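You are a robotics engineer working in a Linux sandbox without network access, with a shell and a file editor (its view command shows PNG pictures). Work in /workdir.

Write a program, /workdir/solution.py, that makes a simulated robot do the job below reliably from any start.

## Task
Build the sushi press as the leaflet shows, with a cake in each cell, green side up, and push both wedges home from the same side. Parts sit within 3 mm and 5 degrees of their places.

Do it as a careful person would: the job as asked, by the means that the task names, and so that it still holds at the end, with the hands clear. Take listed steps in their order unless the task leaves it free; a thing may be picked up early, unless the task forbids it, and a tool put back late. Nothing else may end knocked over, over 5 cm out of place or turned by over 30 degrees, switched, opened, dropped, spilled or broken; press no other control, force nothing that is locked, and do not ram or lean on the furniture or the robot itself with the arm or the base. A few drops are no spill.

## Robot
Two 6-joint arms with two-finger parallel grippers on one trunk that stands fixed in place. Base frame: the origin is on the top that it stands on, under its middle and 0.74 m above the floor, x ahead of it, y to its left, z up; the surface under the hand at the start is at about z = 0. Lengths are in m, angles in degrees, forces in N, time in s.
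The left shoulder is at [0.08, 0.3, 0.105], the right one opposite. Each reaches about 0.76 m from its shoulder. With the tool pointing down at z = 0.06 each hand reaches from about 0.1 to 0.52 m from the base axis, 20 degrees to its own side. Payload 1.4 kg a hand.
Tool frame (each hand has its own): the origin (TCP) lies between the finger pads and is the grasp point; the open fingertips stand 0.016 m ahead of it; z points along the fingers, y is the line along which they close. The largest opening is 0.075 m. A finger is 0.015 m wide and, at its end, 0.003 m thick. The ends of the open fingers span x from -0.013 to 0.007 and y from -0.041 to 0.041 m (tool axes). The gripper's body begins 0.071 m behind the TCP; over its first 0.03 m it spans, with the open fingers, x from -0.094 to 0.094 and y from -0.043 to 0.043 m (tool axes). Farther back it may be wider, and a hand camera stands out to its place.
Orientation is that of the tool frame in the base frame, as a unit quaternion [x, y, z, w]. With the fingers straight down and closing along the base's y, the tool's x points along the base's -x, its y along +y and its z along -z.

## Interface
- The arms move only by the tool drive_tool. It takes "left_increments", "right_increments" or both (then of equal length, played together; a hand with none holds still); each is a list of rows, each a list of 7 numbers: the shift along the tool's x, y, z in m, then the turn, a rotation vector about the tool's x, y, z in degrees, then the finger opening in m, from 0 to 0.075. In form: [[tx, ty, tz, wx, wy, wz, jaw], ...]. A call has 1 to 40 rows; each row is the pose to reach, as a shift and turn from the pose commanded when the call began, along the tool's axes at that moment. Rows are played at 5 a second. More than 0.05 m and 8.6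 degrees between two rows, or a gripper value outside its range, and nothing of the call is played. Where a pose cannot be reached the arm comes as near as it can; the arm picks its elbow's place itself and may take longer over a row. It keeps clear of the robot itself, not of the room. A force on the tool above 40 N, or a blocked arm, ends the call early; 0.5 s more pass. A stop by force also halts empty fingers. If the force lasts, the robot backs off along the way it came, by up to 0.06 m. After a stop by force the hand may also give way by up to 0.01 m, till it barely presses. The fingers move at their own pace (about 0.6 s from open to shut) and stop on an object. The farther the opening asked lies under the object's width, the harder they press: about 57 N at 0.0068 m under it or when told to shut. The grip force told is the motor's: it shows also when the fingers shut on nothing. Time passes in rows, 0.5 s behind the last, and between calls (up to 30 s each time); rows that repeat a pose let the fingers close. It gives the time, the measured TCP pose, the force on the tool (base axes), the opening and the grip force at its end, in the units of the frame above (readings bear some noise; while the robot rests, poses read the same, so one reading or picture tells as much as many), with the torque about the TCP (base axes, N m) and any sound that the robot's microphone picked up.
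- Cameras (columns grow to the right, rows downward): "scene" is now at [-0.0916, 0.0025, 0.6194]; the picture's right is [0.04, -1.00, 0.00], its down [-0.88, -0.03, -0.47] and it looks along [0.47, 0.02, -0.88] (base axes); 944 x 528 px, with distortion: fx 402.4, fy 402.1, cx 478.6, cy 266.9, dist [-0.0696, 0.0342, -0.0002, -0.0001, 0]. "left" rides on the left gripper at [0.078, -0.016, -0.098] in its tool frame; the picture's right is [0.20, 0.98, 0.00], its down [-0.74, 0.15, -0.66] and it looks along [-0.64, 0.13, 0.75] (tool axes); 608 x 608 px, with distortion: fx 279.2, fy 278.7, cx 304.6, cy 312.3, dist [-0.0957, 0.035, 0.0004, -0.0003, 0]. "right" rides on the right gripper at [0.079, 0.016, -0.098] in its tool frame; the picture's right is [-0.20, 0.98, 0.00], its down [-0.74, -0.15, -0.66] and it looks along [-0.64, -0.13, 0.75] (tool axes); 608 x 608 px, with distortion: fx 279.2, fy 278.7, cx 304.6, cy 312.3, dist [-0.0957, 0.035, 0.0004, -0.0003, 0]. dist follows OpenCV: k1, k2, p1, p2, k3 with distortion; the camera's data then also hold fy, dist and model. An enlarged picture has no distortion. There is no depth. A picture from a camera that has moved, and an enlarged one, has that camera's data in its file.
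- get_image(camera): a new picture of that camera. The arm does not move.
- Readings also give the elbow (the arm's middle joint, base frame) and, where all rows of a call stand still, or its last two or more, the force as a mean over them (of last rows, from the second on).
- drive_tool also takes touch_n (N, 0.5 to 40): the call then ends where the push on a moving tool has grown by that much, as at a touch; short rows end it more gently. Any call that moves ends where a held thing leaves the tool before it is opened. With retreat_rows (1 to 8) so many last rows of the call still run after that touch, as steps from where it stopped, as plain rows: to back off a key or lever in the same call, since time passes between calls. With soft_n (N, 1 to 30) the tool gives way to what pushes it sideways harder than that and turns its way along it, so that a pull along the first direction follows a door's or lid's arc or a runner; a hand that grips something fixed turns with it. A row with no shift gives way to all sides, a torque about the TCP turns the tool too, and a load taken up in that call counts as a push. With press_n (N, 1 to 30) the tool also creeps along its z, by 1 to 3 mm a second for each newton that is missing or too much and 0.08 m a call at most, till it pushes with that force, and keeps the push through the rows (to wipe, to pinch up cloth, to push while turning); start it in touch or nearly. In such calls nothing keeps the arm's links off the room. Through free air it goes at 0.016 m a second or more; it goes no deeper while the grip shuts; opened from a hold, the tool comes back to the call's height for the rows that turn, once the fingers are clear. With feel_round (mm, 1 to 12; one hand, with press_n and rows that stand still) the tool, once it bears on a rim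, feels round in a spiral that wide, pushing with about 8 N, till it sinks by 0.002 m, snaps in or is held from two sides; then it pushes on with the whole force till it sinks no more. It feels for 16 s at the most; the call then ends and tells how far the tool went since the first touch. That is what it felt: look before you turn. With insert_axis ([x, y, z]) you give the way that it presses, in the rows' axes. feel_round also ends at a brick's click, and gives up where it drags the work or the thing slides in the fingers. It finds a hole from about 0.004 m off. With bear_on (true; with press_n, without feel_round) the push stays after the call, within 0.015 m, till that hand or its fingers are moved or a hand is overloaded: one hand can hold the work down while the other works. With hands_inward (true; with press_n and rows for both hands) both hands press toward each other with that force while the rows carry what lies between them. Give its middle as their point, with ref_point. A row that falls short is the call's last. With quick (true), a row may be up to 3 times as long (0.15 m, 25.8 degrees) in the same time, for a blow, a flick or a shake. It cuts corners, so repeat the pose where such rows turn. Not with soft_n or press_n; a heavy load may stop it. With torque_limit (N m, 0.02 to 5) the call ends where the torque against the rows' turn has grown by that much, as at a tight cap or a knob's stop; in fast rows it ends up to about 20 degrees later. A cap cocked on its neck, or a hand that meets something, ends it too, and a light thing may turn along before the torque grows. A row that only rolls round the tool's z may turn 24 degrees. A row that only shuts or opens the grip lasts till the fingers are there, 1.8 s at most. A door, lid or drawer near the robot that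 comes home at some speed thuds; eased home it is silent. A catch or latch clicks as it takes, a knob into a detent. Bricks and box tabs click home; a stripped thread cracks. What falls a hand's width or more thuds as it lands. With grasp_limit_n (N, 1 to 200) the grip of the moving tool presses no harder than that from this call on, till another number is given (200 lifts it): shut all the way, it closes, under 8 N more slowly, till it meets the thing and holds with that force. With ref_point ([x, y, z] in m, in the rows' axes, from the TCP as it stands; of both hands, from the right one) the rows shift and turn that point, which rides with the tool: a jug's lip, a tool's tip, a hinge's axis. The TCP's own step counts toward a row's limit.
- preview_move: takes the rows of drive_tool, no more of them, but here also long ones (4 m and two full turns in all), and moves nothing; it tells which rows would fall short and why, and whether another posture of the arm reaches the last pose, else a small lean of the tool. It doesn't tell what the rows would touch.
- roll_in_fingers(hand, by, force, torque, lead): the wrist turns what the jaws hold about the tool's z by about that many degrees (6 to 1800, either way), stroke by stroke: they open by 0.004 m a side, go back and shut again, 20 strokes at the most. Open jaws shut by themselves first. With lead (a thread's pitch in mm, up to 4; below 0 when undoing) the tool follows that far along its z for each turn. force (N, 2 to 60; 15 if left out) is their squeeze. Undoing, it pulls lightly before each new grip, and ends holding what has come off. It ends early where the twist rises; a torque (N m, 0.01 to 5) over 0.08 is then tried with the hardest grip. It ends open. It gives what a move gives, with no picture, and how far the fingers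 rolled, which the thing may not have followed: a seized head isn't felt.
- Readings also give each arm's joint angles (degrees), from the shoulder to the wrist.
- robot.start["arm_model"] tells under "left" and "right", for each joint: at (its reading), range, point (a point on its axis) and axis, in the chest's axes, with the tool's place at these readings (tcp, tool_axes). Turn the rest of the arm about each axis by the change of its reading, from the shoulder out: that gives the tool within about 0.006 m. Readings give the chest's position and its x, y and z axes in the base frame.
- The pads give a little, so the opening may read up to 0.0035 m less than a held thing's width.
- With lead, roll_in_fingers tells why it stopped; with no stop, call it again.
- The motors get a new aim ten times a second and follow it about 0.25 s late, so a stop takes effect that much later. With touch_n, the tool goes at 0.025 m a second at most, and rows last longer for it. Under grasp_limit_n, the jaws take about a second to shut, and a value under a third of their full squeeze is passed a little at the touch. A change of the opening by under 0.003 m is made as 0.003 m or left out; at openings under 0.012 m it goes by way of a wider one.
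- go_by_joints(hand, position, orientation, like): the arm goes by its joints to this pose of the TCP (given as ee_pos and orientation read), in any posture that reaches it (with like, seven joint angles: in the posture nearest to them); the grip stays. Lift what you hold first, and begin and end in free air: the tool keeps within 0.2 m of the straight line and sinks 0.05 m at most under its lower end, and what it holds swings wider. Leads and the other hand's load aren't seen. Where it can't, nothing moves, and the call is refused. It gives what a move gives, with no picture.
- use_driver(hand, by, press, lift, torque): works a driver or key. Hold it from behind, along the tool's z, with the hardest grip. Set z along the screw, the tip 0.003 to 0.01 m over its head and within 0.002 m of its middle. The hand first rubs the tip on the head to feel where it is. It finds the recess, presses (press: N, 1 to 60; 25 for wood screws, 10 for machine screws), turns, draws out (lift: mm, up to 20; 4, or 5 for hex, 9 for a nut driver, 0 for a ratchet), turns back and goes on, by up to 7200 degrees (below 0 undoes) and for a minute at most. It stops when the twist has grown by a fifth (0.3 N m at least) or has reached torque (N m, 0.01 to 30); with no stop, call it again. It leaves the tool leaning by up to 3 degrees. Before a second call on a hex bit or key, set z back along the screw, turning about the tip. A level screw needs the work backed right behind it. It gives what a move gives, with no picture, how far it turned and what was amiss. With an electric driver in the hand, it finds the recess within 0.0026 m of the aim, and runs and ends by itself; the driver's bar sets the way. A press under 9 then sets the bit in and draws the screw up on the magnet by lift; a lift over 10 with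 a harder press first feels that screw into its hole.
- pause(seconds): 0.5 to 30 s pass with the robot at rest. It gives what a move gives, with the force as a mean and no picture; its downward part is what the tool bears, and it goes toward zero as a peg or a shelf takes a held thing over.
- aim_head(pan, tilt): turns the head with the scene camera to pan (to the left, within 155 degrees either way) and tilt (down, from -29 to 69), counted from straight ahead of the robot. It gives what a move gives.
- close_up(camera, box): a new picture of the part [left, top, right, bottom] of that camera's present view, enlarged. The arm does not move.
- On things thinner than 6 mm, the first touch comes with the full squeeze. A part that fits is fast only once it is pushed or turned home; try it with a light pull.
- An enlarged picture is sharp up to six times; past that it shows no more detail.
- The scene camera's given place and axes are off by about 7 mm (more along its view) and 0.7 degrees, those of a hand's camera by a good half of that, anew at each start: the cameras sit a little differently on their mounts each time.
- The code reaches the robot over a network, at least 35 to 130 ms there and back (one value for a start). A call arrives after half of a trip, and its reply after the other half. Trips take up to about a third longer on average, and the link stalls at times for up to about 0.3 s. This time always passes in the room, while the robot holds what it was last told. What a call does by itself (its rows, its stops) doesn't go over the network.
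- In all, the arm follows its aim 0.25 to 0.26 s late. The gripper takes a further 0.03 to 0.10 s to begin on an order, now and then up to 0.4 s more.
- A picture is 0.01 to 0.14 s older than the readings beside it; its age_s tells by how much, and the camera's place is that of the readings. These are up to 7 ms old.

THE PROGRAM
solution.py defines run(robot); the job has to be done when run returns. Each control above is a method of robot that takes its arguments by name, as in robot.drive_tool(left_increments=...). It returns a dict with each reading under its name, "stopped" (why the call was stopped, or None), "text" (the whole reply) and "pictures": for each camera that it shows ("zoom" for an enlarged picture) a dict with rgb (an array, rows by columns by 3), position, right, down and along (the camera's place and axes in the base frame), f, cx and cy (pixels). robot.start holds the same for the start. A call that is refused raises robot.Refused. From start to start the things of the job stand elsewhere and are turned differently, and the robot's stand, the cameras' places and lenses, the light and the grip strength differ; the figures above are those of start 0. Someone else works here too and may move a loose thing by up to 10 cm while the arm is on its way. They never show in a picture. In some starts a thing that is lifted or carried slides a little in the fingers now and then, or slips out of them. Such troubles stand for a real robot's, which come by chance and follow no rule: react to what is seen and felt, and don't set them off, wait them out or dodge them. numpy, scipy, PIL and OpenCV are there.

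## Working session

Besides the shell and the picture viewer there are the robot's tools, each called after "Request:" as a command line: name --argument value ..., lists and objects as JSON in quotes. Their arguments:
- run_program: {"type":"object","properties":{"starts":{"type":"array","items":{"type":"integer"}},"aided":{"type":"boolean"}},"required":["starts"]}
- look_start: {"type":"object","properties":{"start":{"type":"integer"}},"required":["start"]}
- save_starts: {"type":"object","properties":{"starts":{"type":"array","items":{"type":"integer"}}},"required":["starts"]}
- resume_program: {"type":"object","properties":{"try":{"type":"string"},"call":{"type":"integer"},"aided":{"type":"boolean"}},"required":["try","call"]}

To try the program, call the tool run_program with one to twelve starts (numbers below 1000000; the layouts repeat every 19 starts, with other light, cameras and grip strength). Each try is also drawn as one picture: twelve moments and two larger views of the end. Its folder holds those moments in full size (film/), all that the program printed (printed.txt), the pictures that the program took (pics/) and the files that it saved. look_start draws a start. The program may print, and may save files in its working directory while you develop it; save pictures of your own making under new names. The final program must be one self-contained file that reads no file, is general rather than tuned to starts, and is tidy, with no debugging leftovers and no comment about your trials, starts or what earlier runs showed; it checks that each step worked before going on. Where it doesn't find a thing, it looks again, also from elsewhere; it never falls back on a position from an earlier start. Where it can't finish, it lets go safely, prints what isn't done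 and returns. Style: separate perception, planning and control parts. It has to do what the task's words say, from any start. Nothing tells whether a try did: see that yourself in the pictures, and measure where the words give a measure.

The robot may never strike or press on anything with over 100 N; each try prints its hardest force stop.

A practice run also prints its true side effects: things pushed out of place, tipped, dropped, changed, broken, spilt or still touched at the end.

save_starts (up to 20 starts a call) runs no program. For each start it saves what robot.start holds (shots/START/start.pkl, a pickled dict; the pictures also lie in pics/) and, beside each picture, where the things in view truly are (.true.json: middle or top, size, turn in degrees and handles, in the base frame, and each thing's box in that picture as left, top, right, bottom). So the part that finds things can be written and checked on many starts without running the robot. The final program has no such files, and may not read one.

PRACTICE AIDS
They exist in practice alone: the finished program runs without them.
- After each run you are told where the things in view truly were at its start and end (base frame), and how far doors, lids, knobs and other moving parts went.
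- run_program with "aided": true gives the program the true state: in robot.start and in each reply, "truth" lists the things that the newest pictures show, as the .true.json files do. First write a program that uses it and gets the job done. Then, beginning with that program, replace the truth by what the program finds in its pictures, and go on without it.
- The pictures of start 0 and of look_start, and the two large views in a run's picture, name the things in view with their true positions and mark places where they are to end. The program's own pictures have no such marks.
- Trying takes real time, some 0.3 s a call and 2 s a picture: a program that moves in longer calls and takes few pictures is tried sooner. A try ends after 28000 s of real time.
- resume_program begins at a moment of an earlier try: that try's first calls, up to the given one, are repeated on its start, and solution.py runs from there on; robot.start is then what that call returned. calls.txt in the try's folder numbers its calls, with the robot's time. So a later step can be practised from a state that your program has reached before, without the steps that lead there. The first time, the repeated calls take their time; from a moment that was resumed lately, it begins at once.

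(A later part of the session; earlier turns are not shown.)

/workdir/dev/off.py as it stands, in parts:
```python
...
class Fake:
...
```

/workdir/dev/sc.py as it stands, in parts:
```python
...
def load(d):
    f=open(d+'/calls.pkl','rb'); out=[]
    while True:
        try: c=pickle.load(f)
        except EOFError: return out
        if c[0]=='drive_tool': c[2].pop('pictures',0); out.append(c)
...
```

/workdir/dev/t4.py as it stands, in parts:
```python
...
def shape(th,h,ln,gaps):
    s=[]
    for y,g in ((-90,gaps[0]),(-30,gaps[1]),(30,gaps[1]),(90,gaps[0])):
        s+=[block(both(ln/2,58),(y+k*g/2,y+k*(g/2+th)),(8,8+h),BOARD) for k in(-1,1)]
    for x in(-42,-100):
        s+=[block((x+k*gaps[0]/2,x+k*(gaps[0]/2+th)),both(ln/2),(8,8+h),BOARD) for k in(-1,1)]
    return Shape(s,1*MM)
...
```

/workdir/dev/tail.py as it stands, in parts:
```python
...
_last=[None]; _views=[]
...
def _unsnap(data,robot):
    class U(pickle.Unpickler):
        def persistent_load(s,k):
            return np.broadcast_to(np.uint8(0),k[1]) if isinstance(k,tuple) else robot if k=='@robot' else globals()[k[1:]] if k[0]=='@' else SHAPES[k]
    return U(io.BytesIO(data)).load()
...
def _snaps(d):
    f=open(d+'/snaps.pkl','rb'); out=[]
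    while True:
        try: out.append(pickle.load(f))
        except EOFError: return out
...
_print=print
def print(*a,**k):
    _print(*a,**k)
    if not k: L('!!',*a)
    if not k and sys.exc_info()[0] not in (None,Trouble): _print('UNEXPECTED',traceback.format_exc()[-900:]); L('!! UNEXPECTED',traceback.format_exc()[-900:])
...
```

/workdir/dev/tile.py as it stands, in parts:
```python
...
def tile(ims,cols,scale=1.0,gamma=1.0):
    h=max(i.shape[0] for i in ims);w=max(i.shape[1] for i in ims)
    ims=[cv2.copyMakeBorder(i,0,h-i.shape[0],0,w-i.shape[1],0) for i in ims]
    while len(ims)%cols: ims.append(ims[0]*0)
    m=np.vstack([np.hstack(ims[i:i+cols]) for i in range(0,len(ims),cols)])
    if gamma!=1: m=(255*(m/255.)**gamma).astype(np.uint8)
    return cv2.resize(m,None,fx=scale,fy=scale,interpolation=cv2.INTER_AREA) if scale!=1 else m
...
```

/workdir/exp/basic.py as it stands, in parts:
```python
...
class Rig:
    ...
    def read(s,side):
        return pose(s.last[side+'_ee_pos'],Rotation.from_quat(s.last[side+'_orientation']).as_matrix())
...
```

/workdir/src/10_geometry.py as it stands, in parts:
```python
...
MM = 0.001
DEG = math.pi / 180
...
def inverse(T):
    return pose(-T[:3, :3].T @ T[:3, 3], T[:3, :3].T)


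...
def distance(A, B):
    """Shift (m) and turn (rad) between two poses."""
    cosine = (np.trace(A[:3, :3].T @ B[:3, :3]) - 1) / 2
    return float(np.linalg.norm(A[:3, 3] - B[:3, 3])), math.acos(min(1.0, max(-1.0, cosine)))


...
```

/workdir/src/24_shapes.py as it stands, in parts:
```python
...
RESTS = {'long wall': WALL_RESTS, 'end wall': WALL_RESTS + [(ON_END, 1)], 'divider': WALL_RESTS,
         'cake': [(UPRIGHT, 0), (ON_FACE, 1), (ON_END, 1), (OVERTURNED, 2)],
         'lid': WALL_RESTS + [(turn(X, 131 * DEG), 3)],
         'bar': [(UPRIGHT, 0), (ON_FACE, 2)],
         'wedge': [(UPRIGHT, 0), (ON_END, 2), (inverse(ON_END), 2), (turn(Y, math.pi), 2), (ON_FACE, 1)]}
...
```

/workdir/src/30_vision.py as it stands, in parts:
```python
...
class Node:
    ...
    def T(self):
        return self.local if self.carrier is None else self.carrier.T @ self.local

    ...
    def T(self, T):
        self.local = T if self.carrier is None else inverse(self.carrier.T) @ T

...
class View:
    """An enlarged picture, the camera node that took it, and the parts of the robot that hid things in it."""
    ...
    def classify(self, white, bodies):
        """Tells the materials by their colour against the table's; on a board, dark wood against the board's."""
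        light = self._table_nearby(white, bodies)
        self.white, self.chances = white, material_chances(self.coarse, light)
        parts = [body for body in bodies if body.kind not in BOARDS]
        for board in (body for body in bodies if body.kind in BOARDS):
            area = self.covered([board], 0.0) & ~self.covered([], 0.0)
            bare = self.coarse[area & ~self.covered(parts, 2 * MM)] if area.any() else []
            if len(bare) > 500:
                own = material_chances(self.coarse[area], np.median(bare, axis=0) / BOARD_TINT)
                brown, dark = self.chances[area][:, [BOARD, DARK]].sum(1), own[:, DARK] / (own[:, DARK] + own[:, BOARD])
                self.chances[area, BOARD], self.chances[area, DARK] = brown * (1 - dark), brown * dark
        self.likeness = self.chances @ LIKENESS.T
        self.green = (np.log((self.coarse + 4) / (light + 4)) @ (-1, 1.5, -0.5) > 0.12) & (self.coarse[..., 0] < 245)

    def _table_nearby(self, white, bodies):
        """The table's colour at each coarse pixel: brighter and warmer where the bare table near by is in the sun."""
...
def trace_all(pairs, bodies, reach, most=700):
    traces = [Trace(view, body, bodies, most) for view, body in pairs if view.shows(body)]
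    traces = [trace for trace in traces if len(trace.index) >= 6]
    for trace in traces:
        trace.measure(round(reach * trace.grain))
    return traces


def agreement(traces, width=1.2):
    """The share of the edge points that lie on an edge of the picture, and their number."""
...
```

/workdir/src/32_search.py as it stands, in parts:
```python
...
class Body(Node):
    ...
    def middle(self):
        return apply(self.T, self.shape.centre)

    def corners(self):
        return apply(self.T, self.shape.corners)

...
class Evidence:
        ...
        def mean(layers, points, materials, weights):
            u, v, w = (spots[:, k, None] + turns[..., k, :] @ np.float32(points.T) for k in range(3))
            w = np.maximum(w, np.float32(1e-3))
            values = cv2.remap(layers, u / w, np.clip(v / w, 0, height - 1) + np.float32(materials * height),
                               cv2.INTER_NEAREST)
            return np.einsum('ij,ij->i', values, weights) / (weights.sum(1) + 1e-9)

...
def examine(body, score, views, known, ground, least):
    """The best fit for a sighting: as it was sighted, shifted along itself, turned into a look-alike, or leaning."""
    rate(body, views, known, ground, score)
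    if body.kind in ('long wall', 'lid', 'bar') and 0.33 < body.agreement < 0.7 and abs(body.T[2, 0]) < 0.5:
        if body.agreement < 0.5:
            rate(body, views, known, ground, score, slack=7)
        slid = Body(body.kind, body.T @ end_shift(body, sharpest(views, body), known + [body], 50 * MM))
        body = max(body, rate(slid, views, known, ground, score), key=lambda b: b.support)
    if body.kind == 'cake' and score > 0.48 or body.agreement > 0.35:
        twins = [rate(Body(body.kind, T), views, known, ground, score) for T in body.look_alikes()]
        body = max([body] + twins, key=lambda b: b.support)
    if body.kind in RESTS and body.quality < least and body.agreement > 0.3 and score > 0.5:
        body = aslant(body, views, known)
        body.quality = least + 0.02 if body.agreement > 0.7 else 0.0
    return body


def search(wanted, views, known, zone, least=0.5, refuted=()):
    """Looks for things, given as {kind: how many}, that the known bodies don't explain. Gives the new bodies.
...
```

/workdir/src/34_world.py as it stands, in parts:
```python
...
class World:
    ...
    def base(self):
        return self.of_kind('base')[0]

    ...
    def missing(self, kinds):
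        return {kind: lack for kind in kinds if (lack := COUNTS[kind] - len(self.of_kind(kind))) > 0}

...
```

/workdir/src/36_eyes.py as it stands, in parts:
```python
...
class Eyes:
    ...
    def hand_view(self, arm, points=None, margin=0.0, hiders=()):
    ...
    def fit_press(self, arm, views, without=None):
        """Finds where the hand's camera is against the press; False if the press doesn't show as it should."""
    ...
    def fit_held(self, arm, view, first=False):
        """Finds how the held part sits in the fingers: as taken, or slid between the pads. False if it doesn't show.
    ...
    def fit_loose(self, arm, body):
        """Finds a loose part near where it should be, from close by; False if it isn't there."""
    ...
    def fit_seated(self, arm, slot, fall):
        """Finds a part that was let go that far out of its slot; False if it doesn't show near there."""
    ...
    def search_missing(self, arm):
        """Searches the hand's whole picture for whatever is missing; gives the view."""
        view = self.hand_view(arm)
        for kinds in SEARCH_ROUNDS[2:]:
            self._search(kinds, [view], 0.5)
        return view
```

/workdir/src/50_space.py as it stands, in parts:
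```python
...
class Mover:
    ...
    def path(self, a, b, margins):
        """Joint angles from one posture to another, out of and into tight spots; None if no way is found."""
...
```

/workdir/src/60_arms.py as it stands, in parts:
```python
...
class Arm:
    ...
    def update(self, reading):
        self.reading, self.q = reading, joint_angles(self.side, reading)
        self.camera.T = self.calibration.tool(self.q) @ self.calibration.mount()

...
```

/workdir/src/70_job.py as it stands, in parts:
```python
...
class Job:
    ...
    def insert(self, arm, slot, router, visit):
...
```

```bash
cd /workdir; cat > /tmp/t5.py <<'E'
exec(open('/workdir/dev/off.py').read())
_log=open('/dev/null','w'); _draw=lambda *a:None
new=View._table_nearby; used=[0]
def f(s,w,b):
    l=new(s,w,b); used[0]+=l.ndim>1; return l
class Skip(Exception): pass
def probe(s,w,b):
    if new(s,w,b).ndim==1: raise Skip
    return f(s,w,b)
for r in sys.argv[1:]:
    run,start=r.split('_start'); d='/workdir/runs/'+r; calls=load(run,'start'+start); fake=Fake(calls); fake.first=0; cnt=[0,0]
    for n,tag,data in _snaps(d):
        if tag not in ('fit_loose','fit_seated','fit_held','fit_press') or n>520: continue
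        res=[]
        for mode in 'no':
            job,extra,truth=_unsnap(data,fake); _job[0]=job; _truth[0]=truth; _n[0]=n-(tag in('fit_held','fit_press')); arm=extra[0]; e=job.eyes
            View._table_nearby=probe if mode=='n' else lambda s,w,b:w
            try:
                if tag=='fit_loose':
                    b=extra[1]; ok=e.fit_loose(arm,b); res.append((b.kind,ok,b.agreement,inverse(arm.camera.T)@b.T))
                elif tag=='fit_seated':
                    b=extra[1].body; ok=e.fit_seated(arm,*extra[1:]); res.append((b.kind,ok,float(_last[0].split('/')[0]),inverse(job.world.base.T)@b.T))
                elif tag=='fit_held':
                    v=e.hand_view(arm,arm.held.corners(),.02); b=arm.held; ok=e.fit_held(arm,v); res.append((b.kind,ok,agreement(trace_all([(v,b)],job.world.bodies,4))[0],b.local))
                else:
                    v=e.hand_view(arm,job.world.base.corners(),.02); ok=e.fit_press(arm,[v]); res.append(('press',ok,float(_last[0].split('/')[0]),inverse(arm.camera.T)@job.world.base.T))
            except (Skip,AssertionError): break
        cnt[0]+=1
        if len(res)==2:
            cnt[1]+=1; dd=distance(res[0][3],res[1][3])
            _print(r,n,tag,res[0][0],'old',res[1][1],'%.2f'%res[1][2],'new',res[0][1],'%.2f'%res[0][2],'d %.1fmm %.1fdeg'%(dd[0]/MM,dd[1]/DEG),flush=True)
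    _print(r,'TOTAL',cnt,flush=True)
E
(timeout 560 python /tmp/t5.py 069_start137 069_start133 069_start129 069_start130 069_start132 069_start135  > /tmp/o1 2>&1 & timeout 560 python /tmp/t5.py 069_start134 069_start136 069_start138 069_start140 069_start141 069_start146 > /tmp/o2 2>&1; wait); grep -h TOTAL /tmp/o1 /tmp/o2; tail -3 /tmp/o1;  cat /tmp/o1 /tmp/o2 | python -c "
import sys,re,numpy as np
D={}
for l in sys.stdin:
    m=re.search(r'(fit_\w+) .*old (\w+) (\S+) new (\w+) (\S+) d (\S+)mm (\S+)deg',l)
    if not m: continue
    D.setdefault(m[1],[]).append(float(m[5])-float(m[3]))
    if m[2]!=m[4] or abs(float(m[5])-float(m[3]))>.05 or float(m[6])>1: print(l.strip())
for k,v in D.items(): print(k,len(v),np.mean(v).round(3),np.min(v).round(2),np.max(v).round(2))
"
```

```text
069_start137 TOTAL [110, 13]
069_start133 TOTAL [130, 38]
069_start129 TOTAL [143, 0]
069_start130 TOTAL [133, 0]
069_start132 TOTAL [136, 0]
069_start135 TOTAL [136, 0]
069_start134 TOTAL [143, 47]
069_start136 TOTAL [143, 0]
069_start138 TOTAL [151, 0]
069_start140 TOTAL [131, 0]
069_start141 TOTAL [140, 0]
069_start146 TOTAL [143, 0]
069_start130 TOTAL [133, 0]
069_start132 TOTAL [136, 0]
069_start135 TOTAL [136, 0]
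069_start137 308 fit_seated end wall old True 0.86 new True 0.80 d 0.6mm 0.7deg
069_start134 128 fit_press press old True 0.64 new True 0.59 d 0.0mm 0.0deg
069_start134 156 fit_held end wall old True 0.74 new True 0.59 d 0.0mm 0.1deg
069_start134 159 fit_held end wall old True 0.76 new True 0.63 d 0.0mm 0.0deg
069_start134 219 fit_held divider old True 0.72 new True 0.54 d 0.1mm 0.0deg
069_start134 249 fit_held divider old True 0.70 new True 0.59 d 0.0mm 0.0deg
069_start134 252 fit_held divider old True 0.77 new True 0.69 d 0.0mm 0.0deg
fit_press 47 -0.003 -0.05 0.01
fit_held 37 -0.02 -0.18 0.05
fit_loose 5 0.01 0.0 0.03
fit_seated 9 -0.008 -0.06 0.01
```

```bash
cd /workdir; python - <<'E'
import sys; sys.path.insert(0,'/workdir')
from dev.ed import sub
sub('src/30_vision.py',
'''        light = self._table_nearby(white, bodies)
''','''        holding = any(body.carrier is self.camera for body in bodies)
        light = white if holding else self._table_nearby(white, bodies)
''')
E
cat > /tmp/t6.py <<'E'
exec(open('/workdir/dev/off.py').read())
np.set_printoptions(precision=2)
_log=open('/dev/null','w'); _draw=lambda *a:None
_ex=examine
def examine(body,score,*a):
    m=body.middle(); b=_ex(body,score,*a)
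    if b.kind=='cake' and np.linalg.norm(m[:2]-(.224,-.454))<.03: _print('  examine',m/MM,'score %.2f agr %.2f q %.2f'%(score,b.agreement,b.quality),b.middle()/MM,'up',b.T[2,:3])
    return b
calls=load('069','start137'); fake=Fake(calls); fake.first=0; sn=_snaps('/workdir/runs/069_start137'); ims=[]
pal=np.array([(0,0,0),(120,220,250),(0,120,255),(40,40,120),(80,100,130),(0,255,0),(255,255,255),(130,130,130)],np.uint8)
for n in (62,71,453,500,525):
    job,extra,truth=_unsnap([x for x in sn if x[0]<n][-1][2],fake); _job[0]=job; _n[0]=n-1
    arm=job.arms[calls[n][1]['camera']]; job.rig.readings.update({k:v for k,v in calls[n][2].items()})
    v=job.eyes.search_missing(arm); _print(n,job.world.missing(RESTS))
    ims+=[cv2.resize(v.rgb[...,::-1],v.chances.shape[1::-1]),pal[v.chances.argmax(-1)]]
cv2.imwrite('/workdir/dev/a.png',tile(ims[::2]+ims[1::2],5,1.2))
E
python /tmp/t6.py
```

```text
  examine [ 219.98 -457.91   14.83] score 0.79 agr 0.58 q 0.61 [ 224.32 -457.85   14.84] up [ 0. -0.  1.]
  examine [ 218.73 -452.59   14.83] score 0.66 agr 0.64 q 0.62 [ 224.3  -457.31   14.8 ] up [-0.  0.  1.]
62 {}
  examine [ 230.37 -459.7    14.83] score 0.74 agr 0.64 q 0.64 [ 229.05 -458.77   15.17] up [-0.  0.  1.]
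  examine [ 234.52 -466.34   22.3 ] score 0.65 agr 0.23 q 0.33 [ 235.49 -464.66   24.49] up [0. 1. 0.]
  examine [ 227.56 -471.72   14.83] score 0.59 agr 0.32 q 0.00 [ 225.2  -470.53   14.92] up [-0. -0.  1.]
  examine [ 225.59 -457.17   14.83] score 0.56 agr 0.63 q 0.59 [ 228.04 -458.33   15.57] up [ 0. -0.  1.]
  examine [ 229.06 -460.81   24.6 ] score 0.54 agr 0.21 q 0.28 [ 229.05 -460.79   24.65] up [-0.01  1.    0.  ]
71 {}
  examine [ 226.92 -456.06   14.83] score 0.69 agr 0.66 q 0.64 [ 225.67 -452.38   14.71] up [ 0. -0.  1.]
  examine [ 221.16 -446.54   14.83] score 0.58 agr 0.67 q 0.63 [ 225.62 -452.56   14.63] up [0. 0. 1.]
  examine [ 226.34 -456.23   14.83] score 0.57 agr 0.67 q 0.62 [ 225.68 -452.62   14.75] up [0. 0. 1.]
  examine [ 223.12 -441.86   14.83] score 0.54 agr 0.71 q 0.52 [ 226.5  -450.42   11.39] up [-0.05 -0.01  1.  ]
  examine [ 234.22 -450.43   22.3 ] score 0.51 agr 0.38 q 0.00 [ 227.46 -446.98   22.44] up [-1.    0.    0.01]
453 {}
  examine [ 212.76 -459.36   14.83] score 0.65 agr 0.16 q 0.27 [ 213.18 -458.9    14.8 ] up [-0. -0.  1.]
  examine [ 214.38 -458.73   14.83] score 0.63 agr 0.09 q 0.22 [ 221.37 -456.31   14.84] up [ 0. -0.  1.]
  examine [ 223.37 -452.71   14.83] score 0.59 agr 0.61 q 0.59 [ 220.51 -450.22   14.55] up [-0.01 -0.    1.  ]
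  examine [ 214.9  -448.24   14.83] score 0.59 agr 0.27 q 0.34 [ 218.95 -447.82   14.8 ] up [ 0. -0.  1.]
  examine [ 219.84 -457.65   22.3 ] score 0.52 agr 0.37 q 0.00 [ 219.09 -456.12   22.33] up [-1. -0.  0.]
  examine [ 218.12 -457.69   24.6 ] score 0.51 agr 0.37 q 0.00 [ 218.91 -455.95   22.37] up [1. 0. 0.]
500 {}
  examine [ 227.82 -456.76   14.83] score 0.77 agr 0.69 q 0.69 [ 225.12 -452.7    14.88] up [0. 0. 1.]
  examine [ 226.88 -455.1    14.83] score 0.65 agr 0.69 q 0.66 [ 225.41 -452.85   14.74] up [-0. -0.  1.]
525 {}
```

View /workdir/dev/a.png

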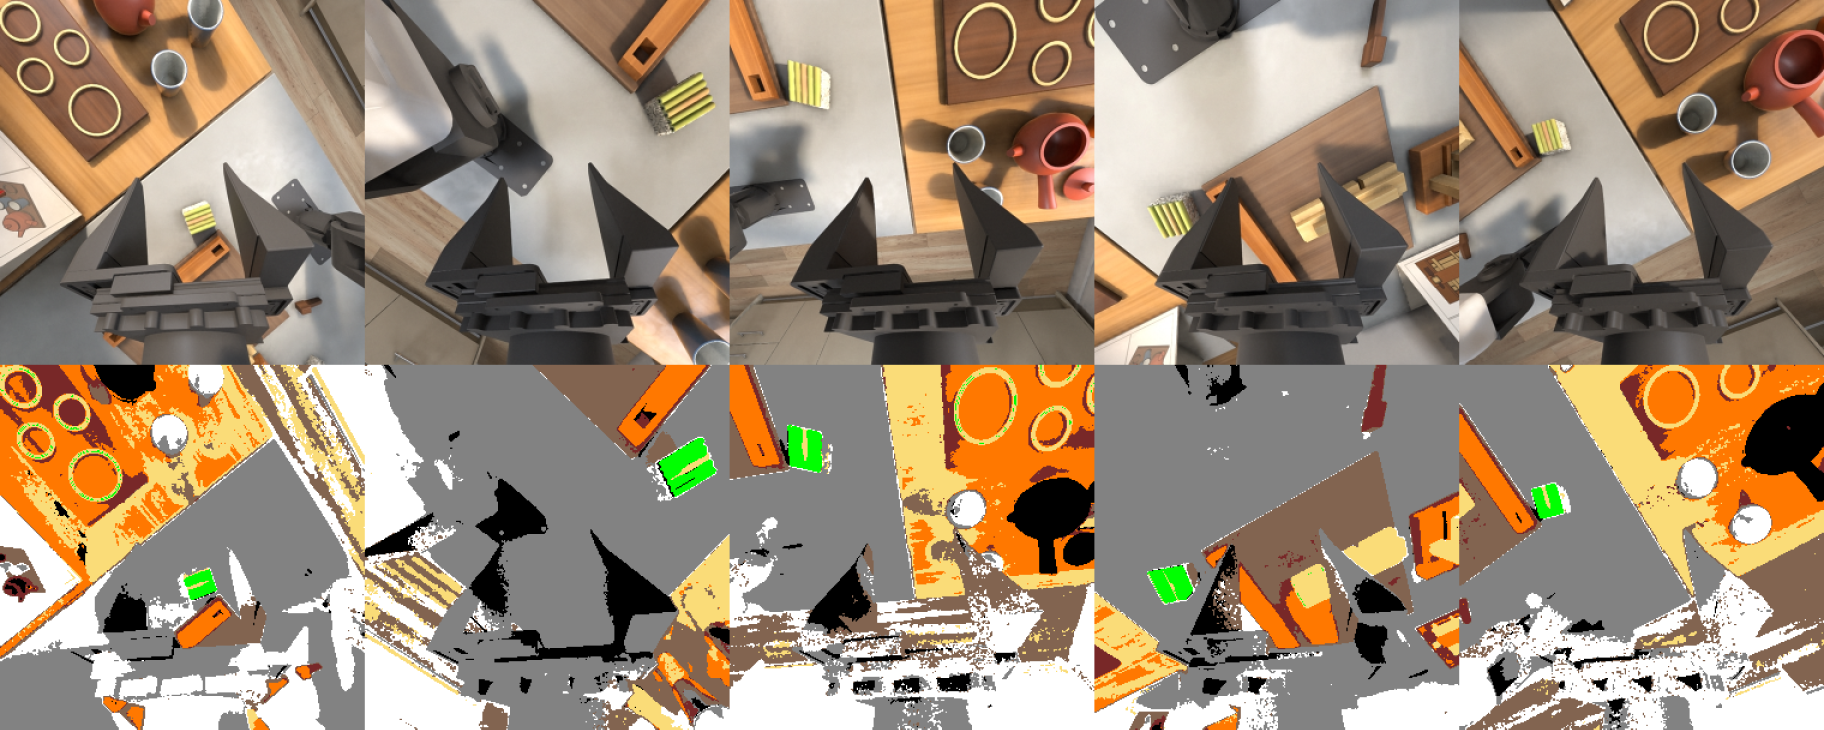

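```bash
cd /workdir; sed -i "s/body.kind == 'cake' and score > 0.48/body.kind == 'cake' and score > 0.5/" src/32_search.py; grep -h "JUDGE" runs/06[149]*/printed.txt | cut -c1-80; grep -n "wedge" src/24_shapes.py
```

```text
JUDGE OK wedges 0.2 0.2 
JUDGE OK wedges 0.5 -0.0 
JUDGE OK wedges 0.2 -0.8 
JUDGE OK wedges 0.3 -1.0 
JUDGE OK wedges -0.8 0.2 
JUDGE FAIL left wedge [  1. -13.   0.] t8; right wedge [-243.  -13.    0.] t8 we
JUDGE OK wedges -1.4 0.9 
JUDGE OK wedges 0.2 0.2 
JUDGE OK wedges -0.6 0.1 
JUDGE OK wedges 0.4 -1.9 
JUDGE OK wedges -0.3 0.9 
JUDGE OK wedges -0.1 -1.4 
JUDGE OK wedges 0.2 0.2 
JUDGE OK wedges 0.1 0.4 {'sushi press base': [4.0, 1.0, 0.0]}
JUDGE OK wedges 0.6 0.9 
JUDGE OK wedges -0.1 -1.3 
JUDGE OK wedges 0.2 0.2 
JUDGE OK wedges -0.8 0.2 
JUDGE OK wedges 0.2 -0.8 
JUDGE FAIL right cake unseen; lid [255. -30. -50.] t0; bar [400.  -3. -88.] t0; 
JUDGE OK wedges -0.5 -0.0 
JUDGE OK wedges -0.8 -0.8 
JUDGE OK wedges 0.2 0.2 
JUDGE OK wedges -0.8 -0.8 
55:def wedge_solids():
83:          'wedge': Shape(wedge_solids(), 1 * MM),
99:         'wedge': [(UPRIGHT, 0), (ON_END, 2), (inverse(ON_END), 2), (turn(Y, math.pi), 2), (ON_FACE, 1)]}
101:          'end wall': 2, 'divider': 2, 'wedge': 2}
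```

```bash
cd /workdir; sed -n 194,576p src/70_job.py
```

```text
    def grasp(self, arm, body, visit):
        self.close_on(arm, body, visit)
        arm.take_hold(body, visit.grip)
        height = body.middle()[2]
        arm.slide(moved(arm.tool(), FIRST_LIFT * Z))
        seen = self.eyes.fit_held(arm, self.eyes.hand_view(arm, body.corners(), 10 * MM), first=True)
        if body.middle()[2] < height + FIRST_LIFT / 2:
            self.release(arm, visit)
            raise Trouble(f'the {body.kind} did not come up with the fingers')
        body.failed_grips = body.failed_grips[:-1]
        if seen and body.kind != 'cake' and visit.grip.flush:
            self.eyes.learn_from_grip(arm, visit.grip)

    # ---------------------------------------------------------------- putting it down
    def put(self, arm, slot):
        self.check_walls()
        router = Router(self.world, self.calibrations, arm.held, slot)
        visit = router.next_visit(arm.side, arm.grip())
        if visit is None:
            raise Trouble(f'no place for the {arm.held.kind} as it is held')
        if visit.taker:
            self.hand_over(arm, visit)
        elif visit.drop is None:
            self.set_down(arm, visit)
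        else:
            self.insert(arm, slot, router, visit)

    def check_walls(self):
        """Checks the press and its long walls, which fall over easily; True if the press has been moved."""
        has_moved = self.eyes.check_press()
        if self.eyes.toppled_walls():
            raise Trouble('a long wall does not show in its groove')
        return has_moved

    def carry_to(self, arm, part):
        """Carries the held part to a pose; False if a look before the last stretch shows that it has slid."""
        planned = part @ arm.grip().T
        way = self.mover(arm).way_out(arm.calibration.joints(planned), 10 * MM)
        if way and len(way) > 1:
            self.travel(arm, way[-1])
            self.look_at_held(arm)
            if np.greater(distance(part @ arm.grip().T, planned), (5 * MM, 4 * DEG)).any():
                return False
        self.travel(arm, arm.calibration.joints(part @ arm.grip().T))
        return True

    def look_at_held(self, arm, *points):
        """Fits the held part anew and gives the hand's view, which also shows the points."""
        view = self.eyes.hand_view(arm, np.vstack([arm.held.corners(), *points]), 15 * MM)
        self.eyes.fit_held(arm, view)
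        return view

    def release(self, arm, visit):
        arm.part_with()
        self.withdraw(arm, visit)

    def withdraw(self, arm, visit):
        arm.set_jaw(visit.jaw)
        if arm.slide(moved(arm.tool(), visit.away)):
            raise Trouble('the opened hand is caught')

    def set_down(self, arm, visit):
        body = arm.held
        if not self.carry_to(arm, moved(visit.part, 15 * MM * Z)):
            return
        arm.feel_to(moved(visit.part, -3 * MM * Z) @ arm.grip().T, LIGHT_TOUCH)
        self.release(arm, visit)
        body.T = self.world.ground().resting_prior(body, 1, 1).mean
        body.rested += (body.T,)

    def hand_over(self, giver, visit):
        body, take, taker = giver.held, visit.taker, self.arms[visit.taker.side]
        if not taker.calibrated:
            self.use(taker.side)
        self.use(giver.side)
        if not self.carry_to(giver, visit.part):
            return
        self.look_at_held(giver)
        if np.greater(distance(giver.grip().T, visit.grip.T), (3 * MM, 4 * DEG)).any():
            return
        self.hover(taker, body.T @ take.grip.T, take)
        self.eyes.fit_offered(taker, giver)
        self.close_on(taker, body, Visit(take.side, take.grip, body.T, take.jaw, take.away, take.cost))
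        taker.take_hold(giver.part_with(), take.grip)
        body.failed_grips = body.failed_grips[:-1]
        self.withdraw(giver, visit)
        self.park(giver)
        self.eyes.fit_held(taker, self.eyes.hand_view(taker, body.corners(), 10 * MM), first=True)

    def insert(self, arm, slot, router, visit):
        body, base, slot.visit = arm.held, self.world.base, visit
        home = inverse(base.T) @ moved(visit.part, -visit.drop * router.way)

        def part_at(out):
            return base.T @ moved(home, out * slot.way)
        if not self.carry_to(arm, part_at(slot.clear)):
            return
        self.align(arm, part_at(slot.clear), part_at(0))
        visit = router.seat(arm.side, arm.grip(), part_at(0))
        if visit is None or visit.cost > slot.visit.cost + 2.5:
            return
        mouth = slot.entry + 5 * MM
        if slot.clear > mouth + 10 * MM:
            arm.feel_to(part_at(mouth) @ arm.grip().T, LIGHT_TOUCH)
            self.align(arm, part_at(mouth), part_at(0))
        for attempt, aside in enumerate(GROPING[:1] if body.kind == 'cake' else GROPING):
            aside = aside * (0.6 if body.kind == 'wedge' else 1) * MM * unit(np.cross(arm.tool()[:3, 1], router.way))
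            if attempt:
                arm.slide(part_at(mouth) @ arm.grip().T)
                if self.check_walls():
                    still_inside = (body.T - part_at(slot.entry - 2 * MM))[:3, 3] @ base.T[:3, :3] @ slot.way < 0
                    if still_inside:
                        return self.leave_in(arm, slot, visit)
                    break
                self.align(arm, moved(part_at(mouth), aside), part_at(0))
            if self.enter(arm, slot, part_at, visit.drop, aside):
                return self.leave_in(arm, slot, visit)
            print(f'The {slot.name} stuck short of its place.')
        arm.slide(moved(arm.tool(), (part_at(slot.clear) - body.T)[:3, 3]))

    def leave_in(self, arm, slot, visit):
        body = arm.held
        self.release(arm, visit)
        self.world.seat(slot, body)
        slot.visit = visit
        self.confirm(arm, slot)

    def enter(self, arm, slot, part_at, drop, aside):
        """Moves the held part from the mouth of its slot to where it is let go; False if it missed.

        A part that jams well inside is let go there: drawn back, it could lift its neighbours.
        """
        if slot.kind == 'wedge':
            return self.thread(arm, moved(part_at(slot.entry - 8 * MM), aside), part_at(drop))
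        begun = moved(part_at(slot.entry - 4.5 * MM), aside)
        if slot.kind == 'cake':
            return self.ease_down(arm, begun) and self.ease_down(arm, part_at(drop))
        if slot.kind in CROSS_WALLS and not self.ease_down(arm, begun):
            return False
        return self.lower(arm, moved(part_at(drop), aside), not drop) or arm.held.T[2, 3] < begun[2, 3] - 2.5 * MM

    def lower(self, arm, part, to_rest):
        """Lowers the held part to a pose, and a little beyond if it is to come to rest there; False if it sticks."""
        beyond = 1.5 * MM * to_rest
        force = LIGHT_TOUCH if arm.held.kind in ('cake', 'lid') else FIRM_TOUCH
        arm.feel_to(moved(part, -beyond * Z) @ arm.grip().T, force)
        return arm.held.T[2, 3] - part[2, 3] < 2.5 * MM

    def thread(self, arm, begun, home):
        """Puts a wedge's tip into its post and slides it on along the bar; False if the tip missed.

        The light press yields to a miss unfelt, so this is told from a picture. Beyond the post the tip is raised,
        or it could catch in the bar's hole.
        """
        arm.feel_to(begun @ arm.grip().T, LIGHT_TOUCH)
        view = self.look_at_held(arm, apply(home, arm.held.shape.corners))
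        reckoned = arm.held.T[2, 3]
        if not self.eyes.fit_pushed_press(arm, view) or (inverse(arm.held.T) @ begun)[1, 3] > 4.5 * MM:
            return False
        on_bar = home[2, 3] - 0.7 * MM - np.clip(arm.held.T[2, 3] - reckoned, 0, 2 * MM)
        raised = turn(X, 3 * DEG)
        for part in (begun @ raised, home @ shift(y=-8 * MM) @ raised, home):
            if arm.feel_to(moved(part, (on_bar - part[2, 3]) * Z) @ arm.grip().T, LIGHT_TOUCH) > 7 * MM:
                break
        return (inverse(begun) @ arm.held.T)[1, 3] > 3 * MM

    def ease_down(self, arm, part):
        """Lowers the held part a short way; False if it met something. It then turns in the grip, mostly unfelt."""
        reached, before = self.lower(arm, part, False), arm.held.corners()
        self.look_at_held(arm)
        displaced = np.linalg.norm(arm.held.corners() - before, axis=1).max()
        return reached and displaced < (3.5 if arm.held.kind == 'cake' else 2.5) * MM

    def align(self, arm, part, home):
        """Brings the held part to a pose by the press, as the hand's camera sees them both."""
        corners = arm.held.shape.corners
        for _ in range(4):
            view = self.look_at_held(arm, apply(home, corners))
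            if not self.eyes.fit_press(arm, [view]) and not self.eyes.fit_press(arm, [self.eyes.hand_view(arm)]):
                arm.calibration.doubt(0.15)
                raise Trouble('the press does not show where it should')
            if arm.held.kind == 'bar':
                self.eyes.fit_bar_ends(arm.held)
                arm.held_at = arm.held.local
            error = np.linalg.norm(arm.held.corners() - apply(part, corners), axis=1).max()
            if error > 0.6 * MM and 1.5 * MM < arm.feel_to(part @ arm.grip().T, FIRM_TOUCH) < 4 * MM:
                arm.feel_to(part @ arm.grip().T, FIRM_TOUCH)
            if error < 2.5 * MM:
                return

    def inspect(self, arm, slot, from_here):
        """Fits a part that was let go in its slot, if need be also from elsewhere; False if it doesn't show."""
        body, seen = slot.body, False
        for attempt in range(not from_here, 3):
            if attempt and not self.turn_camera_to(arm, slot.top(self.world.base), body):
                break
            self.world.seat(slot, body)
            seen = self.eyes.fit_seated(arm, slot, slot.visit.drop or 0.0)
            if seen and (attempt or slot.has_taken(self.world.base, body)):
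                break
        return seen

    def confirm(self, arm, slot, from_here=True):
        """Looks whether the part has gone into its place; if not, it counts as loose again."""
        body, seen = slot.body, self.inspect(arm, slot, from_here)
        if seen and slot.has_taken(self.world.base, body):
            if body.kind != 'wedge':
                self.world.seat(slot, body)
            return True
        print(f'The {slot.name} does not sit in its place.')
        self.world.unseat(slot)
        if not seen:
            self.world.forget(body)
        return False

    # ---------------------------------------------------------------- the wedges
    def drive_home(self, slot):
        """Looks at a wedge in its post and pushes it to its depth; True if it was there already."""
        base, further, visit = self.world.base, 0.0, wedge_squeeze(self.world, self.calibrations, slot)
        arm = self.use(visit.side)
        self.hover(arm, visit.T, visit)
        for push in range(PUSHES):
            if not self.confirm(arm, slot):
                return False
            if slot.holds(base, slot.body):
                return push == 0
            depth = slot.offset(base, slot.body)[0][1]
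            further -= np.clip(depth / 2, -1 * MM, 1 * MM) * bool(push)
            if not -19 * MM < depth < PLAY['wedge'][0][1] * MM:
                self.reset_wedge(self.use(slot.visit.side), slot)
            visit = wedge_squeeze(self.world, self.calibrations, slot, further)
            arm = self.use(visit.side)
            self.squeeze_in(arm, slot, visit)
        self.confirm(arm, slot)
        return False

    def squeeze_in(self, arm, slot, visit):
        behind = np.clip(slot.offset(self.world.base, slot.body)[0][1] + 9 * MM, -11 * MM, 0) * visit.part[:3, 1]
        self.hover(arm, moved(visit.T, behind), visit)
        self.eyes.fit_press(arm, [self.eyes.hand_view(arm, slot.body.corners(), 60 * MM)], without=slot.body)
        if arm.feel_to(moved(visit.T, behind), LIGHT_TOUCH) < 4 * MM:
            arm.slide(visit.T)
            for jaw in visit.grip.width + np.array([12, 8, 4, 0]) * MM:
                arm.set_jaw(jaw, grasp_limit_n=GENTLE_SQUEEZE)
            arm.set_jaw(visit.jaw)
        arm.slide(moved(arm.tool(), visit.away))
        self.eyes.check_press()

    def reset_wedge(self, arm, slot):
        """Takes a wedge that is too deep or too far out by the head again, and leaves it just short of its place."""
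        base, body, visit = self.world.base, slot.body, slot.visit
        grip, depth = shift(y=-3 * MM) @ visit.grip.T, slot.offset(base, body)[0][1]
        self.hover(arm, body.T @ grip, visit)
        arm.feel_to(body.T @ grip, LIGHT_TOUCH)
        arm.set_jaw(0.0, grasp_limit_n=GENTLE_SQUEEZE)
        if abs(arm.width() - visit.grip.width) < 2 * MM:
            for along in (depth, -slot.drops[0]):
                body.T = slot.poses(base)[0] @ shift(y=along)
                arm.feel_to(body.T @ grip, LIGHT_TOUCH)
        arm.set_jaw(visit.jaw)
        arm.slide(moved(arm.tool(), visit.away))

    def hover(self, arm, T, visit):
        """Brings the hand, opened as for the visit, to where it would set out for a pose."""
        if abs(arm.jaw - visit.jaw) > 1 * MM:
            self.back_off(arm)
            arm.set_jaw(visit.jaw)
        if distance(arm.tool(), moved(T, visit.away))[0] > 20 * MM or distance(arm.tool(), T)[1] > 10 * DEG:
            self.travel(arm, arm.calibration.joints(moved(T, visit.away)))
        else:
            arm.slide(moved(T, visit.away))

    # ---------------------------------------------------------------- the whole
    def holder(self):
        return next((arm for arm in self.arms.values() if arm.held), None)

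    def recover(self):
        """Finds out anew where things are after something went wrong."""
        for arm in self.arms.values():
            if arm.has_lost_hold():
                body = arm.part_with()
                self.back_off(arm)
                arm.set_jaw(WIDEST)
                if not self.eyes.find_again(arm, body):
                    self.world.forget(body)
        for arm in self.arms.values():
            self.park(arm)
        wide, slot = self.eyes.survey(), self.world.next_slot()
        if self.holder() or self.reclaim(slot):
            return
        self.sweep(wide, slot.kind)
        if self.lacks(slot.kind):
            slot.moves += MOVES_PER_SLOT // 8
            self.world.refuted.clear()
            raise Trouble(f'a {slot.kind} is not to be found')

    def reclaim(self, slot):
        """Looks whether a part that was lost or doubted at its slot lies in it after all."""
        world = self.world
        there = [body for body in world.loose()
                 if body.kind == slot.kind and slot.is_near(world.base, body.middle(), 15 * MM)]
        lost = world.missing([slot.kind]) and world.lost_at is not None
        fallen = lost and slot.is_near(world.base, world.lost_at, 0.1)
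        if not slot.visit or not (there or fallen):
            return False
        arm = self.use(slot.visit.side)
        if not there:
            there = [Body(slot.kind, slot.poses(world.base)[0])]
            world.bodies += there
        world.seat(slot, there[0])
        return self.confirm(arm, slot, from_here=False)

    def advance(self, slot):
        """Makes one move toward filling a slot. What lies on the press out of its turn is taken off first."""
        world, arm = self.world, self.holder()
        if arm and arm.held.kind == slot.kind:
            self.put(arm, slot)
        elif arm:
            self.unload(arm)
        else:
            strays = [body for body in world.loose() if body.kind != slot.kind and world.on_press(body)]
            self.pick(world.next_slot(max(strays, key=lambda body: body.middle()[2]).kind) if strays else slot)

    def fill(self):
        """Works on the first empty slot till none is left; False if one of them takes too many moves."""
        world = self.world
        while slot := world.next_slot():
            slot.moves += 1
            if slot.moves > MOVES_PER_SLOT:
                return False
            with self.step(f'The {slot.name}'):
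                if self.troubled or (not self.holder() and self.lacks(slot.kind)):
                    self.recover()
                self.troubled = False
                if world.next_slot() is slot:
                    self.advance(slot)
            if slot.body:
                world.lost_at = None
        return True

    def build(self):
        """Fills the slots in their order. Work on one wedge can loosen the other, so they are seen to in turn."""
        self.prepare()
        wedges = [slot for slot in self.world.slots if slot.kind == 'wedge']
        for round_ in range(1, 2 * PUSHES):
            if not self.fill():
                return
            with self.step('Pushing a wedge home'):
                if self.drive_home(wedges[round_ % 2]) and round_ > 1 and not self.world.unfinished():
                    return

    def unload(self, arm):
        """Lays the held part on the table or, if no place is found there, on whatever is under it."""
        slot = next(slot for slot in self.world.slots if slot.kind == arm.held.kind)
        router = Router(self.world, self.calibrations, arm.held, slot)
        visit = router.relay(arm.side, arm.grip())[1] or router.lay_aside(arm.side, arm.grip())
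        if visit:
            self.set_down(arm, visit)
        else:
            arm.feel_to(moved(arm.tool(), -arm.held.corners()[:, 2].min() * Z), LIGHT_TOUCH)
            arm.part_with()
            arm.set_jaw(min(arm.width() + 10 * MM, WIDEST))

    def leave(self):
        """Empties both hands and takes them clear."""
        for arm in sorted(self.arms.values(), key=lambda arm: arm.held is None):
            for _ in range(6):
                with self.step(f'Clearing the {arm.side} hand'):
                    if arm.has_lost_hold():
                        arm.part_with()
                    if not arm.held:
                        self.park(arm)
                        break
                    self.unload(arm)


def run(robot):
    job = Job(robot)
    with job.step('Giving up'):
        job.build()
    job.leave()
    undone = [slot.name for slot in job.world.unfinished()]
    print('Not in place: ' + ', '.join(undone) + '.' if undone else 'The press is built.')
```

```bash
cd /workdir; ls start0 start0/pics shots/* | head -30; python -c "
import json,glob
f=sorted(glob.glob('shots/*/pics/000_scene.true.json'))[0]
t=json.load(open(f)); t=t if isinstance(t,list) else next(v for v in t.values() if isinstance(v,list))
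for x in t: print({k:v for k,v in x.items() if k not in('box','foot_top_z')})"
```

```text
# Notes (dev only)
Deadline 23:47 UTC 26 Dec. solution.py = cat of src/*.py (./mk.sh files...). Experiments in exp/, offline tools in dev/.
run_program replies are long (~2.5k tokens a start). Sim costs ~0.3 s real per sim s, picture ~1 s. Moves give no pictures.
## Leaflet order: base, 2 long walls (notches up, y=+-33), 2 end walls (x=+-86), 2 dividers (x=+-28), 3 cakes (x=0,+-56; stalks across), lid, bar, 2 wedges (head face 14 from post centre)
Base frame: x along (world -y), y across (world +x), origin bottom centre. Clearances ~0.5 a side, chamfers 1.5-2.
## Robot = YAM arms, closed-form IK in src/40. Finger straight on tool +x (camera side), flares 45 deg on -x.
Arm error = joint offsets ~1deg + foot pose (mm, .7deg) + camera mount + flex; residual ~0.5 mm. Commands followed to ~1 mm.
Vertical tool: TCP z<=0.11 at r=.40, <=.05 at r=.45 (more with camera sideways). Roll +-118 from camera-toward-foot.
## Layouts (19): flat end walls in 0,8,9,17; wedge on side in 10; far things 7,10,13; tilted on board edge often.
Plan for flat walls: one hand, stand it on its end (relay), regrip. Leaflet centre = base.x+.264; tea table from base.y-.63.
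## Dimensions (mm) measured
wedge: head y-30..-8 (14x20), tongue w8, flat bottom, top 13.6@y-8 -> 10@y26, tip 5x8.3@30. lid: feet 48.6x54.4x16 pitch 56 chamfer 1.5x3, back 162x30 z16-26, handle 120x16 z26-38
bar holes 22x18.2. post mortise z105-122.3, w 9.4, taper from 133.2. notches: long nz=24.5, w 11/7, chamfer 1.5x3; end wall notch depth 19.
## Control facts (run 009): stiffness ~2.3 N/mm; settle +-0.5 mm; touch_n=4 stops at contact; rows relative to *reading* (stateless). Park q=(+-115,5,5,75,0,0), head (-3,58) sees nearly all.
shots/0:
pics
start.pkl

shots/1:
pics
start.pkl

shots/10:
pics
start.pkl

shots/11:
pics
start.pkl

shots/112:
pics
start.pkl

shots/12:
pics
start.pkl

shots/13:
pics
start.pkl

shots/14:
pics
{'name': 'sushi press base', 'centre': [0.328, 0.007, 0.07], 'size': [0.28, 0.116, 0.14], 'yaw': -85.0, 'tilt': 0}
{'name': 'long mould wall', 'centre': [0.208, 0.323, 0.03], 'size': [0.206, 0.01, 0.044], 'yaw': -89.0, 'tilt': 0}
{'name': 'thick end wall', 'centre': [0.151, 0.34, 0.005], 'size': [0.1, 0.01, 0.038], 'yaw': -98.0, 'tilt': 90}
{'name': 'thin divider', 'centre': [0.366, 0.355, 0.027], 'size': [0.1, 0.006, 0.038], 'yaw': 1.0, 'tilt': 0}
{'name': 'long mould wall', 'centre': [0.266, 0.324, 0.03], 'size': [0.206, 0.01, 0.044], 'yaw': -89.0, 'tilt': 0}
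{'name': 'thick end wall', 'centre': [0.505, 0.342, 0.019], 'size': [0.1, 0.01, 0.038], 'yaw': 73.0, 'tilt': 0}
{'name': 'thin divider', 'centre': [0.367, 0.295, 0.027], 'size': [0.1, 0.006, 0.038], 'yaw': 1.0, 'tilt': 0}
{'name': 'knotweed sushi cake', 'centre': [0.211, -0.082, 0.015], 'size': [0.045, 0.05, 0.03], 'yaw': -108.0, 'tilt': 0}
{'name': 'knotweed sushi cake', 'centre': [0.177, -0.329, 0.023], 'size': [0.045, 0.05, 0.03], 'yaw': -164.0, 'tilt': 0}
{'name': 'knotweed sushi cake', 'centre': [0.228, -0.48, 0.015], 'size': [0.045, 0.05, 0.03], 'yaw': 92.0, 'tilt': 0}
{'name': 'pressing lid', 'centre': [0.301, -0.252, 0.027], 'size': [0.162, 0.054, 0.038], 'yaw': -92.0, 'tilt': 0}
{'name': 'cross bar', 'centre': [0.318, -0.399, 0.015], 'size': [0.282, 0.03, 0.014], 'yaw': -2.0, 'tilt': 0}
{'name': 'wedge', 'centre': [0.438, -0.075, 0.01], 'size': [0.014, 0.06, 0.02], 'yaw': 171.0, 'tilt': 0}
{'name': 'wedge', 'centre': [0.232, -0.2, 0.018], 'size': [0.014, 0.06, 0.02], 'yaw': 128.0, 'tilt': 0}
{'name': 'sushi cake board', 'centre': [0.322, -0.291, 0.004], 'size': [0.26, 0.3, 0.008], 'yaw': -92.0, 'tilt': 0}
{'name': 'sushi mould board', 'centre': [0.308, 0.325, 0.008], 'size': [0.26, 0.26, 0.016], 'yaw': -89.0, 'tilt': 0}
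```

```bash
cd /workdir; ls runs | head -30 | tr '\n' ' '; ls exp old pics | head -60 | tr '\n' ' '; cat dev/lf.py | head -40; sed -n 20,80p src/24_shapes.py
```

```text
002_start3 003_start10 004_start3 005_start6 006_start6 007_start6 008_start6 009_start0 010_start1 011_start1 012_start1 013_start1 014_start1 015_start1 016_start1 017_start1 018_start1 019_start1 020_start1 021_start1 022_start1 023_start1 024_start1 025_start1 026_start2 026_start4 027_start4 027_start5 027_start6 028_start4 exp: basic.py e1.py e10.py e2.py e3.py e4.py  old: src_v0 src_v1  pics: exec(open('/workdir/dev/sv.py').read())
_log=open('/dev/null','w')
ims=[]
for run in ('029_start1','029_start3','029_start0','029_start4','027_start5','027_start6','026_start2'):
    calls=load(run); tl=[t for c in calls[:150] for t in c[2].get('truth') or [] if 'press leaflet' in t['name']]
    if run[:3]=='029' and run[-1] in '13' or True:
        n,tag,job,extra=next(states(run[:3],'pick',lambda n:True,run[4:]))
        ks=[k for k in range(12) if calls[k][0]=='close_up'][:6]
        vs=[]
        for k in ks:
            v=View(pic(calls[k]),job.eyes.scene,[],0); v.classify(np.median(job.eyes.whites['scene'],axis=0)); vs.append(v)
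        job.world.bodies.remove(job.world.of_kind('leaflet')[0]); job.eyes._find_leaflet(vs); leaf=job.world.of_kind('leaflet')[0]
        tb=[t for t in calls[ks[0]][2]['truth'] if t['name']=='sushi press base'][0]; e=(job.world.base.middle()-tb['centre'])*(1,1,0)
        _print(run,_last[0],'foot',(leaf.T[:3,3]-job.world.home)/MM,'yaw %.1f'%(math.atan2(leaf.T[1,0],leaf.T[0,0])/DEG),tl and ((apply(leaf.T,np.array((.0965,0,.133)))-e-tl[0]['centre'])/MM,tl[0]['yaw']+90))
        v=vs[0]; ys,ss=np.meshgrid(np.arange(230,-230,-1.),np.arange(325,-20,-1.))
        im=sample(v.rgb,v.project(apply(leaf.T,np.stack([.5*ss,ys,.866*ss],-1)*MM)))[...,::-1].copy()
        cv2.rectangle(im,(20,20),(440,325),(0,0,255),1); cv2.rectangle(im,(31,57),(429,312),(255,0,0),1); ims.append(im)
cv2.imwrite('/workdir/dev/a.png',tile(ims,4,.85))
                   block((x + 4.7, x + wide), both(deep), (low, high), PALE),
                   loft([(both(wide, x), both(deep), high), (both(wide, x), both(deep), POST_SHOULDER),
                         (both(7.7, x), both(5.4), 140.4)], PALE)]
    return solids


def wall_solids(length, thickness, height, notches, upward):
    """A wall with notches (place, width) that have chamfered mouths, in its upper or its lower edge."""
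    def level(h):
        return h if upward else height - h
    root, end, ys = height - 19.4, length / 2, both(thickness / 2)
    solids = [block(both(end), ys, (level(0), level(root)), PALE)]
    xs = [-end] + [x for place, width in notches for x in both(width / 2, place)] + [end]
    for a, b in zip(xs[::2], xs[1::2]):
        outline = [(a, root), (b, root), (a, height - 3), (b, height - 3),
                   (a + 1.5 * (a > -end), height), (b - 1.5 * (b < end), height)]
        solids.append(prism([(x, level(h)) for x, h in outline], ys, PALE))
    return solids


def lid_solids():
    layers = ((22.9, 25.7, 0), (24.4, 27.2, 3), (24.4, 27.2, 16))
    feet = [loft([(both(wide, x), both(deep), z) for wide, deep, z in layers], PALE)
            for x in (-CELL_PITCH, 0, CELL_PITCH)]
    return feet + [block(both(81), both(14.8), (16, 26), PALE), block(both(60), both(7.9), (26, 38), PALE)]


def bar_solids():
    solids = [block(both(POST_X - 11), both(15), (0, 14), ORANGE)]
    for s in (-1, 1):
        solids.append(block((s * (POST_X + 11), s * 141), both(15), (0, 14), ORANGE))
        solids += [block(both(11, s * POST_X), (t * 9, t * 15), (0, 14), ORANGE) for t in (-1, 1)]
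    return solids


def wedge_solids():
    sections = ((-8.4, 4, 13.6), (26, 4, 10.1), (30, 2.6, 8.3))
    return [block(both(6.9), (-30, -8.4), (0, 19.9), DARK),
            Solid([(s * half, y, z) for y, half, top in sections for s in (-1, 1) for z in (0, top)], DARK)]


def cake_solids():
    angles = (np.arange(12) + 0.5) * math.pi / 6
    stalks = [prism(zip(8.72 * k + 4.3 * np.cos(angles), 25.55 + 4.25 * np.sin(angles)), both(24.3), GREEN)
              for k in range(-2, 3)]
    return [block(both(22.3), both(24.6), (0, 23), RICE)] + stalks


def leaning_panel(span, half_width, proud):
    """A stretch of the leaflet, measured up its slope. Its printed frame shows like the rim of a raised panel."""
    return prism([(0.5 * s + depth, 0.866 * s) for s in span for depth in (-proud, 2)], both(half_width))


CROSS_NOTCHES = [(-GROOVE_Y, 11.2), (GROOVE_Y, 11.2)]
LONG_NOTCHES = [(-END_WALL_X, 11.2), (-DIVIDER_X, 7.2), (DIVIDER_X, 7.2), (END_WALL_X, 11.2)]
BOARD_TOP = 8
SHAPES = {'base': Shape(base_solids(), 2.5 * MM),
          'long wall': Shape(wall_solids(206, 10, 44, LONG_NOTCHES, True), 2 * MM),
          'end wall': Shape(wall_solids(100, 10, 38, CROSS_NOTCHES, False), 2 * MM),
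          'divider': Shape(wall_solids(100, 6, 38, CROSS_NOTCHES, False), 2 * MM),
          'cake': Shape(cake_solids(), 2 * MM, crispness=0.8),
```

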